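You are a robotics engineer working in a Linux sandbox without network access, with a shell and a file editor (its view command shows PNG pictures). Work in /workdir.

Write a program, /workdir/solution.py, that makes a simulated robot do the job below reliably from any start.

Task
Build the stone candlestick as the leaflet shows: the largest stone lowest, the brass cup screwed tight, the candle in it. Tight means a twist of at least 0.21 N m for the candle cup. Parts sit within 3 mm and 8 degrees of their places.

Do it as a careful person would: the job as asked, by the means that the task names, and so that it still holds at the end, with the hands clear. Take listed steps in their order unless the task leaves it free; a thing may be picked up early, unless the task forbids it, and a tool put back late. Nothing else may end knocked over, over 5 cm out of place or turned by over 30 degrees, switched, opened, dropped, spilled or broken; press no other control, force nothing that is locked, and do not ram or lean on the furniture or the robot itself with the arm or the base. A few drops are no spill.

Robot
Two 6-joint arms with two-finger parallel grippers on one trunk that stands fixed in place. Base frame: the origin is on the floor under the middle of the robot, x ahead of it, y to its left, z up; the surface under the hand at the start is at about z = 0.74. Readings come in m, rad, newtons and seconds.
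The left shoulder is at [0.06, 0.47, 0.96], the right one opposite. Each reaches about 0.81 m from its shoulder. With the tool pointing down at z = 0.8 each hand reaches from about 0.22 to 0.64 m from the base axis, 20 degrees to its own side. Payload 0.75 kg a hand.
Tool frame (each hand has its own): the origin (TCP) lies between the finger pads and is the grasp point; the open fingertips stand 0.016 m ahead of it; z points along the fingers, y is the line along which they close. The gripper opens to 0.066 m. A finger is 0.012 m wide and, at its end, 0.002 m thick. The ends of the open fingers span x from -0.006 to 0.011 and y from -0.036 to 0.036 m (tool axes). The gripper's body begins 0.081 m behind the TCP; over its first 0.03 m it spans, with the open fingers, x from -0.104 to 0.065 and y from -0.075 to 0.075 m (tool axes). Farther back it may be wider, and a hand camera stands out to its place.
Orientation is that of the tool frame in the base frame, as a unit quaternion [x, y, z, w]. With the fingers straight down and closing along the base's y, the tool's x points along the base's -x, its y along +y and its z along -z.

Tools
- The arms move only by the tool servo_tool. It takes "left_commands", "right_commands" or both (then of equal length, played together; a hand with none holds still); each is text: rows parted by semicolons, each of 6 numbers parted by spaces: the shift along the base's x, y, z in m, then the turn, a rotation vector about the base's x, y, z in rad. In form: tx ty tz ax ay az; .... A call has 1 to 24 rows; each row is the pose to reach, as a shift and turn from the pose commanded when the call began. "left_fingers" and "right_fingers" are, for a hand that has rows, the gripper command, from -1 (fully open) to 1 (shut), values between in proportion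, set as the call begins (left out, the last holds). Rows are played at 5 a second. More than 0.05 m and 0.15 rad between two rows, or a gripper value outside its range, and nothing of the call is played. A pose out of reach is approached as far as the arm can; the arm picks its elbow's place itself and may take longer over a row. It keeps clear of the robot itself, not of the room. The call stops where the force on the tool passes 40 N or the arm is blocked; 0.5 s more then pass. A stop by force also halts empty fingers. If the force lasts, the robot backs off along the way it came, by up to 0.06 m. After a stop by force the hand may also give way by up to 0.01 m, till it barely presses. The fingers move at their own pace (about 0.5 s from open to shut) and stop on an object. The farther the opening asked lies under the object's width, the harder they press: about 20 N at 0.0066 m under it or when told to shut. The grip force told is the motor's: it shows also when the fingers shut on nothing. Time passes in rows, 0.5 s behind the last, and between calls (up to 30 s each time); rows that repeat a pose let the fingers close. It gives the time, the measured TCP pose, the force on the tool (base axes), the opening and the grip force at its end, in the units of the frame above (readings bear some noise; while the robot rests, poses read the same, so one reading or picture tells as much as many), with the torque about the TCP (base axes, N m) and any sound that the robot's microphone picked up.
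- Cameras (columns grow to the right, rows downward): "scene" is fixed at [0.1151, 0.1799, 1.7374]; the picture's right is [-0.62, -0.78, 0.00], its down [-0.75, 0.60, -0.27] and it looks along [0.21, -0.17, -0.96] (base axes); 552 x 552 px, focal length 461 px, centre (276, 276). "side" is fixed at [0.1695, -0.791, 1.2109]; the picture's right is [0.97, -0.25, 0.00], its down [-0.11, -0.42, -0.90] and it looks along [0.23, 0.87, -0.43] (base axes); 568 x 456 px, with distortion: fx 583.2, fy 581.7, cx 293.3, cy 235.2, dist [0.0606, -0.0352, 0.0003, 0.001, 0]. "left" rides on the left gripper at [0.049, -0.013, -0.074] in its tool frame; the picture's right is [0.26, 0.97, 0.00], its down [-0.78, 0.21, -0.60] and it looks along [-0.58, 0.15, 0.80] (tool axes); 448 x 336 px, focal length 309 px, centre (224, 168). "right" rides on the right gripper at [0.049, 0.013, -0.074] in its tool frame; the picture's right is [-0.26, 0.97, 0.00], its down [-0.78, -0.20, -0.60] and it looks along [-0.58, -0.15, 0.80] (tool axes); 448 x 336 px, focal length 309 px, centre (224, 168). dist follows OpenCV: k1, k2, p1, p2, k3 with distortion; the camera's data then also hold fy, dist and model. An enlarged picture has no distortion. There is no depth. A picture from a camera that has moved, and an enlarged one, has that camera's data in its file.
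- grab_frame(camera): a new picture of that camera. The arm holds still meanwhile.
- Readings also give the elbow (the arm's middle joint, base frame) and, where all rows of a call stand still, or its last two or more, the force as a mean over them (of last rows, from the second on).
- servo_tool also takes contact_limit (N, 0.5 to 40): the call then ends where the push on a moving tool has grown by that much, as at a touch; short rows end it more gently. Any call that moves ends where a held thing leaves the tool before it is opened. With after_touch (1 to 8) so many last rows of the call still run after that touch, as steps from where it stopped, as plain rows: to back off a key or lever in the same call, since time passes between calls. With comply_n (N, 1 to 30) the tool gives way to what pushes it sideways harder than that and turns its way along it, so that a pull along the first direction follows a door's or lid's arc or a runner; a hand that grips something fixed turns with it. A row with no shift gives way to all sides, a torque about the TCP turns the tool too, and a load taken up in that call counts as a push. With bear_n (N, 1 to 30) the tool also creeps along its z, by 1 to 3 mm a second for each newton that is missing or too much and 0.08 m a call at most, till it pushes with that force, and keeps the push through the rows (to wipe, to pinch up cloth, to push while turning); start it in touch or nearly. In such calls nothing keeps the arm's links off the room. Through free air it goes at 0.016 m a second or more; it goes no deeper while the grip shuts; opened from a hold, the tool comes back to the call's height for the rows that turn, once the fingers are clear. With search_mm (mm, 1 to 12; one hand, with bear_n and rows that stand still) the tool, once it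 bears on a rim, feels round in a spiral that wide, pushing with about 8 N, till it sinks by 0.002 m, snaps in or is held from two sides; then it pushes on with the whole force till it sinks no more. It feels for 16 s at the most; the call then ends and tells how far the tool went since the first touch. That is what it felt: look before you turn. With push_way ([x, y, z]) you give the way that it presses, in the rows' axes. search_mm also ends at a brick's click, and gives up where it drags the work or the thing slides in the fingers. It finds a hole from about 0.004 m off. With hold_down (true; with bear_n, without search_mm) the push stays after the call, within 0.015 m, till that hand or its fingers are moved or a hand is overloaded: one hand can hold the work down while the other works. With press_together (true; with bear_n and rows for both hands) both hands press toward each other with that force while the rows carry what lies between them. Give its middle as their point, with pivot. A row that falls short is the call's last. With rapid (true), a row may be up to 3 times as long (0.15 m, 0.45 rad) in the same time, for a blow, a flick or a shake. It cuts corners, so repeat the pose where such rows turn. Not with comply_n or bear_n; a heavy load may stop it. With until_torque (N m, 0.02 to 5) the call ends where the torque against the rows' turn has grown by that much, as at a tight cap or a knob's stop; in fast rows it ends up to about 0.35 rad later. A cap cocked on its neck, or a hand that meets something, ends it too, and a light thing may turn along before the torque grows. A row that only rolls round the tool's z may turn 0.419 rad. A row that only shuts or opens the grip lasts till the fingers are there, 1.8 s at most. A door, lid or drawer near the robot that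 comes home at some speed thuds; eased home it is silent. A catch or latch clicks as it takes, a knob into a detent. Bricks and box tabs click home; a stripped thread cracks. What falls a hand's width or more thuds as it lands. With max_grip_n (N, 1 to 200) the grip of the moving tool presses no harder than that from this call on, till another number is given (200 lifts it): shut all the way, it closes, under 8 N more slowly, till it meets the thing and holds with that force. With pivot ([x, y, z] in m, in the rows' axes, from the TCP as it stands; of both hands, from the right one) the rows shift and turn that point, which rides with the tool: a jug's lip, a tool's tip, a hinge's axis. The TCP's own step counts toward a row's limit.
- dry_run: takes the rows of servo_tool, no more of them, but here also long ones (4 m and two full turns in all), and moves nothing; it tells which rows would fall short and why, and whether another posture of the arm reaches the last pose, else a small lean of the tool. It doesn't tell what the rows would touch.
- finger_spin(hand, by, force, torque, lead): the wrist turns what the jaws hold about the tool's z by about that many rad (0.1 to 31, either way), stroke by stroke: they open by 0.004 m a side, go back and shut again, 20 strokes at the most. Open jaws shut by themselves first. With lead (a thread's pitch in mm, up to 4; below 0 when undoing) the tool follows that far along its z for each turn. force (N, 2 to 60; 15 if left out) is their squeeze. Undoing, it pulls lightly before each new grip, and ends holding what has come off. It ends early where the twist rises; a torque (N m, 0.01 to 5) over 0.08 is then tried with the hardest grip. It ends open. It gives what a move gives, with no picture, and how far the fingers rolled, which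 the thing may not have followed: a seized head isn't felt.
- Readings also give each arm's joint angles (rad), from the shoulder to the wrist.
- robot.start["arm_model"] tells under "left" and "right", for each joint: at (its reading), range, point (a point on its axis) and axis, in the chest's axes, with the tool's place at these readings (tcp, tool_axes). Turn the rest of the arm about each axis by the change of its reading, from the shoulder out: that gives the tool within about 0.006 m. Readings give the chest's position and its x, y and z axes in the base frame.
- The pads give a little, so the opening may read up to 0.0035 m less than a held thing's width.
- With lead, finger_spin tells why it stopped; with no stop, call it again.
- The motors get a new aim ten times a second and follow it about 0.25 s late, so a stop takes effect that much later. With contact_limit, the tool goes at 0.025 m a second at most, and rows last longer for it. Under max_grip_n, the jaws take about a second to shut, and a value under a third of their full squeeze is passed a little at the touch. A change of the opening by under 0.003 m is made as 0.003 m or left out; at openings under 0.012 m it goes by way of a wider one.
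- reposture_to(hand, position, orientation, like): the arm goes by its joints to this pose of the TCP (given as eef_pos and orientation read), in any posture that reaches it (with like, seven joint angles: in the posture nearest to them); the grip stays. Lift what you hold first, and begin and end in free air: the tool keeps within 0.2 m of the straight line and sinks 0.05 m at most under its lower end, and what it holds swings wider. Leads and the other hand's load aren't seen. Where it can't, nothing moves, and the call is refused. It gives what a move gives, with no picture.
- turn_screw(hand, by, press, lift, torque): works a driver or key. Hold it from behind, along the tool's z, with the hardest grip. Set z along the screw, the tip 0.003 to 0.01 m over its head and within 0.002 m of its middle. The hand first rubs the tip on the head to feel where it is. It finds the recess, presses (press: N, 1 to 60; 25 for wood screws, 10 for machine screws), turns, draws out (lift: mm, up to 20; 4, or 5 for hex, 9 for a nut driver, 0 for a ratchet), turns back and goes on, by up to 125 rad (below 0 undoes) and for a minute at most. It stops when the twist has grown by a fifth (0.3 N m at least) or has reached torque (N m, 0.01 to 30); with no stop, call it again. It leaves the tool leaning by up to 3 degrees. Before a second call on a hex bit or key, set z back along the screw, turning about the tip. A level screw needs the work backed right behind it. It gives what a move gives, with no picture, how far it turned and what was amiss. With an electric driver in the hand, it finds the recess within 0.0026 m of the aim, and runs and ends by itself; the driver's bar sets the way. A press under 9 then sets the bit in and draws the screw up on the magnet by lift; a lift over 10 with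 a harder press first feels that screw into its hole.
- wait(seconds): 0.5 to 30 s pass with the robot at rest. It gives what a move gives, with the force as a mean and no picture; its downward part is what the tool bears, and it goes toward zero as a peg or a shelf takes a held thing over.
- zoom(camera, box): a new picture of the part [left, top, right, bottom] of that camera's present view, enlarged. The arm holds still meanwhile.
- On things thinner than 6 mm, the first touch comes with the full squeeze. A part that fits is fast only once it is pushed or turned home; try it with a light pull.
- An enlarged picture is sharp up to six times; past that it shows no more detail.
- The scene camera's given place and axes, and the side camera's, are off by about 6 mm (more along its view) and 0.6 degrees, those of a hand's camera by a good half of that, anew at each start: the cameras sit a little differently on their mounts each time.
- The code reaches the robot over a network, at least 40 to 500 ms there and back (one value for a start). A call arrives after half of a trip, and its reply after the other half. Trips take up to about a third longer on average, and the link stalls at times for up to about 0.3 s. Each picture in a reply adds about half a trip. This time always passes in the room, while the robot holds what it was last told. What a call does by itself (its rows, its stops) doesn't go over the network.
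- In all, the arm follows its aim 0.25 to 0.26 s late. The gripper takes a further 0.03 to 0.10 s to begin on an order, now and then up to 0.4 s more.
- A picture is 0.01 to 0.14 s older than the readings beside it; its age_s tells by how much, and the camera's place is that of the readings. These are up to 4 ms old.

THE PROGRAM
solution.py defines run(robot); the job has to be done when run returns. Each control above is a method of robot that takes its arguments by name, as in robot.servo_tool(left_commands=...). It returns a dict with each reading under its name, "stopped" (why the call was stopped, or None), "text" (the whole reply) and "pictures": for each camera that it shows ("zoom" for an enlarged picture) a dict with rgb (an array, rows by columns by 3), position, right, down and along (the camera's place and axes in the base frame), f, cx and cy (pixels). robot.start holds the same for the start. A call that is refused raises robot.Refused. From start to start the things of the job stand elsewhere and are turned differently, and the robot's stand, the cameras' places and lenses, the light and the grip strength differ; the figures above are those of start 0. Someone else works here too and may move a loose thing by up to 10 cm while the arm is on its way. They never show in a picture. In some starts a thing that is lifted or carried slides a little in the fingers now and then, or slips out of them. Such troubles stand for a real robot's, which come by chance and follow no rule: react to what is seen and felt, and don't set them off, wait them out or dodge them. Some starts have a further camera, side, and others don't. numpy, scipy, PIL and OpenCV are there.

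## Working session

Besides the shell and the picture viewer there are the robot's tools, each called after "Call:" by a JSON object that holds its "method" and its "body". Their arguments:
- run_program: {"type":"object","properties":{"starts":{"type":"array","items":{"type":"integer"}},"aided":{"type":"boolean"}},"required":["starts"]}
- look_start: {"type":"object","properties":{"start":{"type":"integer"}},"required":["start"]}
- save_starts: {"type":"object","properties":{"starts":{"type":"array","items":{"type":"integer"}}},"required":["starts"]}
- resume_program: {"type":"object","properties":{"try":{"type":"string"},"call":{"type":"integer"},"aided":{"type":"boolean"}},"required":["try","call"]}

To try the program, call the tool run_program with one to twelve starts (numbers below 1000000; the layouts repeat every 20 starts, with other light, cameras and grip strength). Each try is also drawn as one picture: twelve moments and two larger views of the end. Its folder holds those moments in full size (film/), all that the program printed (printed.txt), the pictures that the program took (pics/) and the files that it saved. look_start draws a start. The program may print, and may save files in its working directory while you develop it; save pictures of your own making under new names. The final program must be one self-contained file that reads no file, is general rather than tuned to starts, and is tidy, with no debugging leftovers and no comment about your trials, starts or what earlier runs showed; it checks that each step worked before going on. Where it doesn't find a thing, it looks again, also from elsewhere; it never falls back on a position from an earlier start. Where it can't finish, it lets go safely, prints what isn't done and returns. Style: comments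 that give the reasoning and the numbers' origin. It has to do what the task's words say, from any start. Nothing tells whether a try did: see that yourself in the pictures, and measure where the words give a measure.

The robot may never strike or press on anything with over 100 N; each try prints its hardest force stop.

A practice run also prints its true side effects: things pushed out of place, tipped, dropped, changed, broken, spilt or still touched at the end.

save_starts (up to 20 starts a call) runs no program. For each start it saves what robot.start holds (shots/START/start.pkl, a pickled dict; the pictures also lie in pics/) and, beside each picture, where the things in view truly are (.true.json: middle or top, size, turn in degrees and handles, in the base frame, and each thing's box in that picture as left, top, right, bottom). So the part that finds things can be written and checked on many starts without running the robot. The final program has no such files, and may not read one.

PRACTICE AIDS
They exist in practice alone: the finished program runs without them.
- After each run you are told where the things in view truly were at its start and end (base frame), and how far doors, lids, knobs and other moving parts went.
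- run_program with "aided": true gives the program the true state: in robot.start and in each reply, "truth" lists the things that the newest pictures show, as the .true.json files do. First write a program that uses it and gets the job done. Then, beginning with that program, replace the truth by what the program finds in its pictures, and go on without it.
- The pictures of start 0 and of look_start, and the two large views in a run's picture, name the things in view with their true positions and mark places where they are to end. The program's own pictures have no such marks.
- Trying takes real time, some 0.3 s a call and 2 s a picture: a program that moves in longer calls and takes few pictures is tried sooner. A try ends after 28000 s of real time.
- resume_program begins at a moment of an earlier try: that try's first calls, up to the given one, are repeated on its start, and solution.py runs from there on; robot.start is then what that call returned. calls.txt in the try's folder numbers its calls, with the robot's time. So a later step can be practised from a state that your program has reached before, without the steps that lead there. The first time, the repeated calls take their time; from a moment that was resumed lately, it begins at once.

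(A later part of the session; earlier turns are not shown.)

Call:
{"method": "run_program", "body": {"starts": [312,313,314,315,316,317,318,319,320,321,322,323], "aided": false}}

```text
start 312: the program ran to its end; ended at 1362 s after 703 calls; force stops 0; side effects: none; picture: runs/041_start312/film.png
truly, at the start (base frame, m): slate plinth middle [0.447, -0.111, 0.816], turned -99.0 degrees; drilled stone middle [0.522, 0.084, 0.757], turned -79.0 degrees; drilled stone middle [0.427, 0.281, 0.759], turned -1.0 degrees; drilled stone middle [0.298, 0.305, 0.758], turned -28.0 degrees; drilled stone middle [0.412, 0.402, 0.749], turned -39.0 degrees; drilled stone middle [0.353, 0.196, 0.757], turned -91.0 degrees; wooden collar middle [0.375, -0.269, 0.761], turned 83.0 degrees; drip dish middle [0.459, -0.283, 0.76], turned 83.0 degrees; candle middle [0.454, -0.368, 0.798], turned 83.0 degrees; candle cup middle [0.377, -0.346, 0.765], turned -147.0 degrees; fittings board middle [0.415, -0.318, 0.752], turned -97.0 degrees; stone board middle [0.385, 0.191, 0.744], turned -84.0 degrees; leaflet middle [0.719, -0.017, 0.873], turned -78.0 degrees
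truly, at the end (base frame, m): slate plinth middle [0.384, -0.039, 0.816], turned -101.0 degrees; drilled stone middle [0.384, -0.04, 0.78], turned -57.0 degrees; drilled stone middle [0.384, -0.038, 0.803], turned -58.0 degrees; drilled stone middle [0.385, -0.038, 0.824], turned -35.0 degrees; drilled stone middle [0.383, -0.037, 0.844], turned 122.0 degrees; drilled stone middle [0.383, -0.039, 0.863], turned -57.0 degrees; wooden collar middle [0.385, -0.038, 0.877], turned 103.0 degrees; drip dish middle [0.385, -0.038, 0.886], turned 97.0 degrees; candle middle [0.384, -0.039, 0.948], turned 127.0 degrees; candle cup middle [0.384, -0.039, 0.901], turned -159.0 degrees; fittings board middle [0.412, -0.32, 0.752], turned -97.0 degrees
At the grey stone: the grey stone slipped out of the fingers.
At the grey stone: the grey stone slipped out of the fingers.
The candlestick is built.

start 313: the program ran to its end; ended at 1222 s after 692 calls; force stops 0; side effects: none; picture: runs/041_start313/film.png
truly, at the start (base frame, m): slate plinth middle [0.513, -0.047, 0.816], turned 48.0 degrees; drilled stone middle [0.558, 0.249, 0.759], turned -3.0 degrees; drilled stone middle [0.449, 0.366, 0.759], turned -112.0 degrees; drilled stone middle [0.344, 0.258, 0.758], turned -160.0 degrees; drilled stone middle [0.362, 0.116, 0.753], turned -135.0 degrees; drilled stone middle [0.47, 0.274, 0.757], turned -77.0 degrees; wooden collar middle [0.401, -0.226, 0.761], turned 100.0 degrees; drip dish middle [0.486, -0.216, 0.76], turned 100.0 degrees; candle middle [0.506, -0.298, 0.798], turned 100.0 degrees; candle cup middle [0.418, -0.315, 0.765], turned 100.0 degrees; fittings board middle [0.454, -0.262, 0.752], turned -80.0 degrees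; stone board middle [0.439, 0.258, 0.744], turned -92.0 degrees
truly, at the end (base frame, m): slate plinth middle [0.379, -0.045, 0.816], turned 61.0 degrees; drilled stone middle [0.38, -0.047, 0.78], turned -36.0 degrees; drilled stone middle [0.38, -0.046, 0.803], turned 121.0 degrees; drilled stone middle [0.378, -0.045, 0.824], turned 122.0 degrees; drilled stone middle [0.38, -0.046, 0.844], turned -57.0 degrees; drilled stone middle [0.379, -0.046, 0.863], turned -58.0 degrees; wooden collar middle [0.379, -0.045, 0.877], turned 171.0 degrees; drip dish middle [0.379, -0.045, 0.886], turned 105.0 degrees; candle middle [0.38, -0.045, 0.948], turned 135.0 degrees; candle cup middle [0.379, -0.045, 0.901], turned 94.0 degrees
At the red stone: the red stone is not where it was.
The candlestick is built.

start 314: the program ran to its end; ended at 1598 s after 734 calls; force stops 0; side effects: none; picture: runs/041_start314/film.png
truly, at the start (base frame, m): slate plinth middle [0.485, 0.002, 0.816], turned 56.0 degrees; drilled stone middle [0.512, 0.167, 0.76], turned -110.0 degrees; drilled stone middle [0.47, 0.342, 0.759], turned -4.0 degrees; drilled stone middle [0.376, 0.161, 0.758], turned 174.0 degrees; drilled stone middle [0.321, 0.317, 0.757], turned -58.0 degrees; drilled stone middle [0.472, 0.256, 0.757], turned 17.0 degrees; wooden collar middle [0.421, -0.231, 0.761], turned 94.0 degrees; drip dish middle [0.506, -0.23, 0.76], turned 94.0 degrees; candle middle [0.517, -0.315, 0.798], turned 94.0 degrees; candle cup middle [0.442, -0.284, 0.765], turned 80.0 degrees; stone board middle [0.423, 0.254, 0.744], turned -87.0 degrees; fittings board middle [0.469, -0.273, 0.752], turned -86.0 degrees
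truly, at the end (base frame, m): slate plinth middle [0.353, 0.022, 0.816], turned 79.0 degrees; drilled stone middle [0.354, 0.022, 0.78], turned -5.0 degrees; drilled stone middle [0.352, 0.022, 0.803], turned -57.0 degrees; drilled stone middle [0.352, 0.023, 0.824], turned 123.0 degrees; drilled stone middle [0.354, 0.022, 0.844], turned -57.0 degrees; drilled stone middle [0.353, 0.022, 0.863], turned -61.0 degrees; wooden collar middle [0.353, 0.023, 0.877], turned 79.0 degrees; drip dish middle [0.353, 0.022, 0.886], turned -113.0 degrees; candle middle [0.353, 0.022, 0.948], turned 143.0 degrees; candle cup middle [0.353, 0.022, 0.901], turned 78.0 degrees
At the grey stone: the plinth was moved while the arm was gauged.
The candlestick is built.

start 315: the program ran to its end; ended at 1167 s after 655 calls; force stops 0; side effects: none; picture: runs/041_start315/film.png
truly, at the start (base frame, m): slate plinth middle [0.474, -0.005, 0.816], turned 97.0 degrees; drilled stone middle [0.517, 0.137, 0.752], turned 116.0 degrees; drilled stone middle [0.392, 0.362, 0.757], turned 145.0 degrees; drilled stone middle [0.316, 0.023, 0.75], turned 0.0 degrees; drilled stone middle [0.292, 0.16, 0.757], turned -81.0 degrees; drilled stone middle [0.394, 0.223, 0.757], turned 11.0 degrees; wooden collar middle [0.317, -0.266, 0.761], turned 91.0 degrees; drip dish middle [0.402, -0.269, 0.76], turned 91.0 degrees; candle middle [0.409, -0.354, 0.798], turned 91.0 degrees; candle cup middle [0.319, -0.356, 0.765], turned 91.0 degrees; stone board middle [0.344, 0.227, 0.744], turned -93.0 degrees; fittings board middle [0.363, -0.31, 0.752], turned -89.0 degrees; leaflet middle [0.724, -0.045, 0.873], turned -81.0 degrees
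truly, at the end (base frame, m): slate plinth middle [0.374, -0.047, 0.816], turned 107.0 degrees; drilled stone middle [0.374, -0.044, 0.78], turned 98.0 degrees; drilled stone middle [0.375, -0.047, 0.803], turned 117.0 degrees; drilled stone middle [0.375, -0.047, 0.824], turned -58.0 degrees; drilled stone middle [0.373, -0.045, 0.844], turned 122.0 degrees; drilled stone middle [0.373, -0.047, 0.863], turned -58.0 degrees; wooden collar middle [0.374, -0.046, 0.877], turned 99.0 degrees; drip dish middle [0.374, -0.046, 0.886], turned 120.0 degrees; candle middle [0.374, -0.047, 0.948], turned 120.0 degrees; candle cup middle [0.374, -0.047, 0.901], turned 90.0 degrees; fittings board middle [0.36, -0.311, 0.752], turned -90.0 degrees
The candlestick is built.

start 316: the program ran to its end; ended at 1516 s after 678 calls; force stops 0; side effects: none; picture: runs/041_start316/film.png
truly, at the start (base frame, m): slate plinth middle [0.526, 0.001, 0.816], turned 43.0 degrees; drilled stone middle [0.44, 0.168, 0.76], turned -25.0 degrees; drilled stone middle [0.389, 0.377, 0.759], turned 45.0 degrees; drilled stone middle [0.301, 0.144, 0.758], turned -95.0 degrees; drilled stone middle [0.344, 0.058, 0.749], turned -61.0 degrees; drilled stone middle [0.416, 0.266, 0.757], turned 8.0 degrees; wooden collar middle [0.361, -0.229, 0.761], turned 98.0 degrees; drip dish middle [0.446, -0.222, 0.76], turned 98.0 degrees; candle middle [0.463, -0.305, 0.798], turned 98.0 degrees; candle cup middle [0.374, -0.319, 0.765], turned 98.0 degrees; fittings board middle [0.412, -0.267, 0.752], turned -82.0 degrees; stone board middle [0.366, 0.272, 0.744], turned -96.0 degrees
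truly, at the end (base frame, m): slate plinth middle [0.395, -0.06, 0.816], turned 50.0 degrees; drilled stone middle [0.394, -0.061, 0.78], turned -57.0 degrees; drilled stone middle [0.394, -0.059, 0.803], turned -58.0 degrees; drilled stone middle [0.395, -0.062, 0.824], turned -130.0 degrees; drilled stone middle [0.394, -0.061, 0.844], turned -129.0 degrees; drilled stone middle [0.393, -0.06, 0.863], turned -59.0 degrees; wooden collar middle [0.394, -0.06, 0.877], turned 95.0 degrees; drip dish middle [0.395, -0.06, 0.886], turned 111.0 degrees; candle middle [0.395, -0.06, 0.948], turned 129.0 degrees; candle cup middle [0.395, -0.06, 0.901], turned 93.0 degrees
The candlestick is built.

start 317: the program ran to its end; ended at 1436 s after 734 calls; force stops 0; side effects: none; picture: runs/041_start317/film.png
truly, at the start (base frame, m): slate plinth middle [0.495, -0.076, 0.816], turned 164.0 degrees; drilled stone middle [0.317, -0.151, 0.752], turned 117.0 degrees; drilled stone middle [0.468, 0.312, 0.759], turned 77.0 degrees; drilled stone middle [0.338, 0.027, 0.75], turned -79.0 degrees; drilled stone middle [0.51, 0.158, 0.755], turned 128.0 degrees; drilled stone middle [0.37, 0.192, 0.757], turned -177.0 degrees; wooden collar middle [0.35, -0.309, 0.761], turned 107.0 degrees; drip dish middle [0.433, -0.288, 0.76], turned 107.0 degrees; candle middle [0.463, -0.368, 0.798], turned 107.0 degrees; candle cup middle [0.396, -0.364, 0.765], turned 65.0 degrees; fittings board middle [0.407, -0.338, 0.752], turned -73.0 degrees; stone board middle [0.401, 0.221, 0.744], turned -110.0 degrees
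truly, at the end (base frame, m): slate plinth middle [0.35, -0.028, 0.816], turned 164.0 degrees; drilled stone middle [0.349, -0.025, 0.78], turned 144.0 degrees; drilled stone middle [0.35, -0.029, 0.803], turned 120.0 degrees; drilled stone middle [0.351, -0.027, 0.824], turned -60.0 degrees; drilled stone middle [0.35, -0.027, 0.844], turned 121.0 degrees; drilled stone middle [0.352, -0.028, 0.863], turned 119.0 degrees; wooden collar middle [0.35, -0.028, 0.877], turned 143.0 degrees; drip dish middle [0.35, -0.028, 0.886], turned 107.0 degrees; candle middle [0.35, -0.027, 0.948], turned 155.0 degrees; candle cup middle [0.35, -0.028, 0.901], turned 69.0 degrees; fittings board middle [0.401, -0.34, 0.752], turned -73.0 degrees
The candlestick is built.

start 318: the program ran to its end; ended at 1273 s after 698 calls; force stops 0; side effects: none; picture: runs/041_start318/film.png
truly, at the start (base frame, m): slate plinth middle [0.449, -0.091, 0.816], turned -127.0 degrees; drilled stone middle [0.543, 0.138, 0.76], turned -10.0 degrees; drilled stone middle [0.392, 0.353, 0.757], turned -82.0 degrees; drilled stone middle [0.541, 0.268, 0.758], turned -22.0 degrees; drilled stone middle [0.325, 0.328, 0.757], turned 102.0 degrees; drilled stone middle [0.402, 0.265, 0.757], turned 126.0 degrees; wooden collar middle [0.361, -0.27, 0.761], turned 92.0 degrees; drip dish middle [0.446, -0.273, 0.76], turned 92.0 degrees; candle middle [0.453, -0.358, 0.798], turned 92.0 degrees; candle cup middle [0.382, -0.325, 0.765], turned 110.0 degrees; stone board middle [0.447, 0.224, 0.744], turned -81.0 degrees; fittings board middle [0.407, -0.314, 0.752], turned -88.0 degrees
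truly, at the end (base frame, m): slate plinth middle [0.373, -0.044, 0.816], turned -112.0 degrees; drilled stone middle [0.374, -0.046, 0.78], turned -36.0 degrees; drilled stone middle [0.374, -0.044, 0.803], turned -60.0 degrees; drilled stone middle [0.374, -0.045, 0.824], turned -59.0 degrees; drilled stone middle [0.373, -0.045, 0.844], turned -58.0 degrees; drilled stone middle [0.374, -0.044, 0.863], turned 120.0 degrees; wooden collar middle [0.373, -0.044, 0.877], turned 141.0 degrees; drip dish middle [0.374, -0.044, 0.886], turned 102.0 degrees; candle middle [0.374, -0.044, 0.948], turned 135.0 degrees; candle cup middle [0.373, -0.044, 0.901], turned 125.0 degrees; fittings board middle [0.402, -0.316, 0.752], turned -89.0 degrees
At the grey stone: the plinth was moved while the arm was gauged.
The candlestick is built.

start 319: the program ran to its end; ended at 1399 s after 758 calls; force stops 0; side effects: none; picture: runs/041_start319/film.png
truly, at the start (base frame, m): slate plinth middle [0.506, -0.116, 0.816], turned 57.0 degrees; drilled stone middle [0.327, -0.103, 0.752], turned -45.0 degrees; drilled stone middle [0.352, 0.308, 0.759], turned -23.0 degrees; drilled stone middle [0.347, 0.002, 0.75], turned -175.0 degrees; drilled stone middle [0.484, 0.033, 0.749], turned -19.0 degrees; drilled stone middle [0.414, 0.226, 0.757], turned 81.0 degrees; wooden collar middle [0.352, -0.271, 0.761], turned 94.0 degrees; drip dish middle [0.437, -0.27, 0.76], turned 94.0 degrees; candle middle [0.448, -0.354, 0.798], turned 94.0 degrees; candle cup middle [0.378, -0.323, 0.765], turned -50.0 degrees; fittings board middle [0.4, -0.313, 0.752], turned -86.0 degrees; stone board middle [0.41, 0.215, 0.744], turned -90.0 degrees
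truly, at the end (base frame, m): slate plinth middle [0.394, -0.049, 0.816], turned 56.0 degrees; drilled stone middle [0.393, -0.048, 0.78], turned 180.0 degrees; drilled stone middle [0.394, -0.049, 0.803], turned 121.0 degrees; drilled stone middle [0.394, -0.05, 0.824], turned -130.0 degrees; drilled stone middle [0.395, -0.05, 0.844], turned -57.0 degrees; drilled stone middle [0.395, -0.048, 0.863], turned 126.0 degrees; wooden collar middle [0.394, -0.049, 0.877], turned 144.0 degrees; drip dish middle [0.394, -0.048, 0.886], turned 102.0 degrees; candle middle [0.394, -0.049, 0.948], turned 136.0 degrees; candle cup middle [0.394, -0.049, 0.901], turned -55.0 degrees; fittings board middle [0.396, -0.316, 0.752], turned -87.0 degrees
The candlestick is built.

start 320: the program ran to its end; ended at 1278 s after 711 calls; force stops 0; side effects: none; picture: runs/041_start320/film.png
truly, at the start (base frame, m): slate plinth middle [0.498, -0.064, 0.816], turned -120.0 degrees; drilled stone middle [0.33, -0.087, 0.752], turned -84.0 degrees; drilled stone middle [0.465, 0.346, 0.759], turned -20.0 degrees; drilled stone middle [0.533, 0.113, 0.756], turned 60.0 degrees; drilled stone middle [0.334, 0.308, 0.757], turned 22.0 degrees; drilled stone middle [0.465, 0.223, 0.757], turned 12.0 degrees; wooden collar middle [0.352, -0.284, 0.761], turned 94.0 degrees; drip dish middle [0.437, -0.284, 0.76], turned 94.0 degrees; candle middle [0.447, -0.368, 0.798], turned 94.0 degrees; candle cup middle [0.374, -0.338, 0.765], turned 157.0 degrees; fittings board middle [0.4, -0.326, 0.752], turned -86.0 degrees; stone board middle [0.415, 0.226, 0.744], turned -92.0 degrees; leaflet middle [0.721, -0.006, 0.873], turned -86.0 degrees
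truly, at the end (base frame, m): slate plinth middle [0.377, -0.042, 0.816], turned -150.0 degrees; drilled stone middle [0.375, -0.041, 0.78], turned -177.0 degrees; drilled stone middle [0.376, -0.042, 0.803], turned -59.0 degrees; drilled stone middle [0.377, -0.042, 0.824], turned -58.0 degrees; drilled stone middle [0.377, -0.041, 0.844], turned 122.0 degrees; drilled stone middle [0.375, -0.042, 0.863], turned -57.0 degrees; wooden collar middle [0.377, -0.041, 0.877], turned 121.0 degrees; drip dish middle [0.378, -0.042, 0.886], turned 116.0 degrees; candle middle [0.377, -0.042, 0.948], turned 137.0 degrees; candle cup middle [0.377, -0.042, 0.901], turned 150.0 degrees; fittings board middle [0.398, -0.327, 0.752], turned -87.0 degrees
At the grey stone: the grey stone is not where it was.
The candlestick is built.

start 321: the program ran to its end; ended at 1537 s after 710 calls; force stops 0; side effects: none; picture: runs/041_start321/film.png
truly, at the start (base frame, m): slate plinth middle [0.55, 0.09, 0.816], turned -79.0 degrees; drilled stone middle [0.39, -0.004, 0.752], turned 131.0 degrees; drilled stone middle [0.5, 0.432, 0.759], turned 2.0 degrees; drilled stone middle [0.354, 0.101, 0.75], turned -111.0 degrees; drilled stone middle [0.43, 0.525, 0.749], turned 2.0 degrees; drilled stone middle [0.487, 0.351, 0.757], turned -136.0 degrees; wooden collar middle [0.412, -0.144, 0.761], turned 95.0 degrees; drip dish middle [0.497, -0.142, 0.76], turned 95.0 degrees; candle middle [0.51, -0.226, 0.798], turned 95.0 degrees; candle cup middle [0.421, -0.234, 0.765], turned 95.0 degrees; stone board middle [0.463, 0.34, 0.744], turned -81.0 degrees; fittings board middle [0.461, -0.185, 0.752], turned -85.0 degrees
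truly, at the end (base frame, m): slate plinth middle [0.383, -0.03, 0.816], turned -63.0 degrees; drilled stone middle [0.383, -0.028, 0.78], turned 100.0 degrees; drilled stone middle [0.383, -0.03, 0.803], turned -58.0 degrees; drilled stone middle [0.385, -0.031, 0.824], turned -57.0 degrees; drilled stone middle [0.383, -0.03, 0.844], turned -54.0 degrees; drilled stone middle [0.384, -0.03, 0.863], turned 123.0 degrees; wooden collar middle [0.384, -0.029, 0.877], turned 142.0 degrees; drip dish middle [0.384, -0.03, 0.886], turned 112.0 degrees; candle middle [0.384, -0.03, 0.948], turned 116.0 degrees; candle cup middle [0.383, -0.03, 0.901], turned 88.0 degrees
At the cup: the cup is not where it was.
The candlestick is built.

start 322: the program ran to its end; ended at 1631 s after 737 calls; force stops 0; side effects: none; picture: runs/041_start322/film.png
truly, at the start (base frame, m): slate plinth middle [0.497, 0.041, 0.816], turned -98.0 degrees; drilled stone middle [0.523, 0.215, 0.76], turned 178.0 degrees; drilled stone middle [0.416, 0.4, 0.759], turned 6.0 degrees; drilled stone middle [0.299, 0.01, 0.75], turned -170.0 degrees; drilled stone middle [0.286, 0.347, 0.757], turned -69.0 degrees; drilled stone middle [0.36, 0.27, 0.757], turned 143.0 degrees; wooden collar middle [0.374, -0.169, 0.761], turned 86.0 degrees; drip dish middle [0.458, -0.18, 0.76], turned 86.0 degrees; candle middle [0.457, -0.265, 0.798], turned 86.0 degrees; candle cup middle [0.368, -0.259, 0.765], turned 86.0 degrees; stone board middle [0.386, 0.305, 0.744], turned -77.0 degrees; fittings board middle [0.416, -0.217, 0.752], turned -94.0 degrees
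truly, at the end (base frame, m): slate plinth middle [0.377, -0.035, 0.816], turned -91.0 degrees; drilled stone middle [0.375, -0.033, 0.78], turned 146.0 degrees; drilled stone middle [0.376, -0.035, 0.803], turned -58.0 degrees; drilled stone middle [0.377, -0.036, 0.824], turned -125.0 degrees; drilled stone middle [0.376, -0.035, 0.844], turned 124.0 degrees; drilled stone middle [0.377, -0.036, 0.863], turned 32.0 degrees; wooden collar middle [0.376, -0.035, 0.877], turned 99.0 degrees; drip dish middle [0.377, -0.035, 0.886], turned 110.0 degrees; candle middle [0.377, -0.035, 0.948], turned 115.0 degrees; candle cup middle [0.377, -0.035, 0.901], turned 70.0 degrees; stone board middle [0.386, 0.305, 0.744], turned -77.0 degrees
The candlestick is built.

start 323: the program ran to its end; ended at 1543 s after 750 calls; force stops 0; side effects: none; picture: runs/041_start323/film.png
truly, at the start (base frame, m): slate plinth middle [0.476, -0.011, 0.816], turned 1.0 degrees; drilled stone middle [0.477, 0.128, 0.76], turned 108.0 degrees; drilled stone middle [0.363, 0.384, 0.757], turned 95.0 degrees; drilled stone middle [0.534, 0.228, 0.758], turned 14.0 degrees; drilled stone middle [0.333, 0.039, 0.749], turned 50.0 degrees; drilled stone middle [0.455, 0.259, 0.757], turned -16.0 degrees; wooden collar middle [0.38, -0.222, 0.761], turned 88.0 degrees; drip dish middle [0.465, -0.231, 0.76], turned 88.0 degrees; candle middle [0.466, -0.316, 0.798], turned 88.0 degrees; candle cup middle [0.37, -0.273, 0.765], turned -114.0 degrees; stone board middle [0.443, 0.249, 0.744], turned -88.0 degrees; fittings board middle [0.423, -0.269, 0.752], turned -92.0 degrees; leaflet middle [0.753, -0.07, 0.873], turned -92.0 degrees
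truly, at the end (base frame, m): slate plinth middle [0.381, -0.076, 0.816], turned -3.0 degrees; drilled stone middle [0.38, -0.073, 0.78], turned 120.0 degrees; drilled stone middle [0.38, -0.076, 0.803], turned 120.0 degrees; drilled stone middle [0.382, -0.076, 0.824], turned -58.0 degrees; drilled stone middle [0.381, -0.075, 0.844], turned 47.0 degrees; drilled stone middle [0.381, -0.077, 0.863], turned 30.0 degrees; wooden collar middle [0.381, -0.076, 0.877], turned 94.0 degrees; drip dish middle [0.381, -0.076, 0.886], turned 94.0 degrees; candle middle [0.381, -0.076, 0.948], turned 112.0 degrees; candle cup middle [0.381, -0.076, 0.901], turned -144.0 degrees
The candlestick is built.
```

```bash
cd /workdir && cmp solution.py /tmp/solution_041.py && echo "final build in place" && python3 - <<'E'
import glob,cv2,numpy as np
ims=[]
for n in range(312,324):
    fs=sorted(glob.glob(f'runs/041_start{n}/pics/*_zoom.png'),key=lambda f:int(f.split('/')[-1].split('_')[0]))
    im=cv2.resize(cv2.imread(fs[-1]),(336,252)); cv2.putText(im,str(n),(4,16),0,.6,(0,0,255),2); ims.append(im)
cv2.imwrite('/tmp/a.png',np.vstack([np.hstack(ims[i:i+4]) for i in range(0,12,4)]))
E
```

```text
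final build in place
```

View /tmp/a.png

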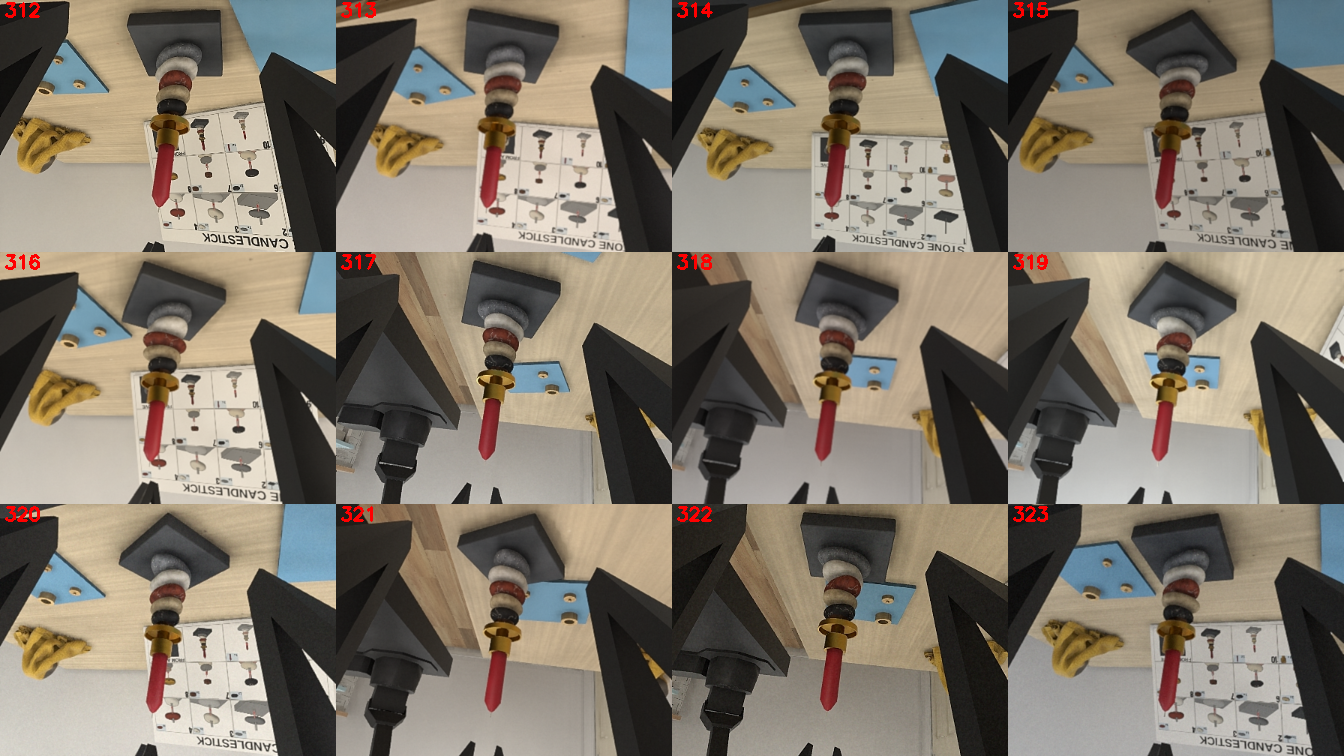

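```bash
cd /workdir; cmp solution.py /tmp/solution_041.py && echo same; wc -l solution.py; python3 -m py_compile solution.py && echo ok; grep -n "open(\|truth\|pickle\|imwrite\|savez" solution.py | head
```

```text
same
1937 solution.py
ok
808:    """What lies between an arm's readings and the truth: an offset in each joint, the camera's seat on the hand
```

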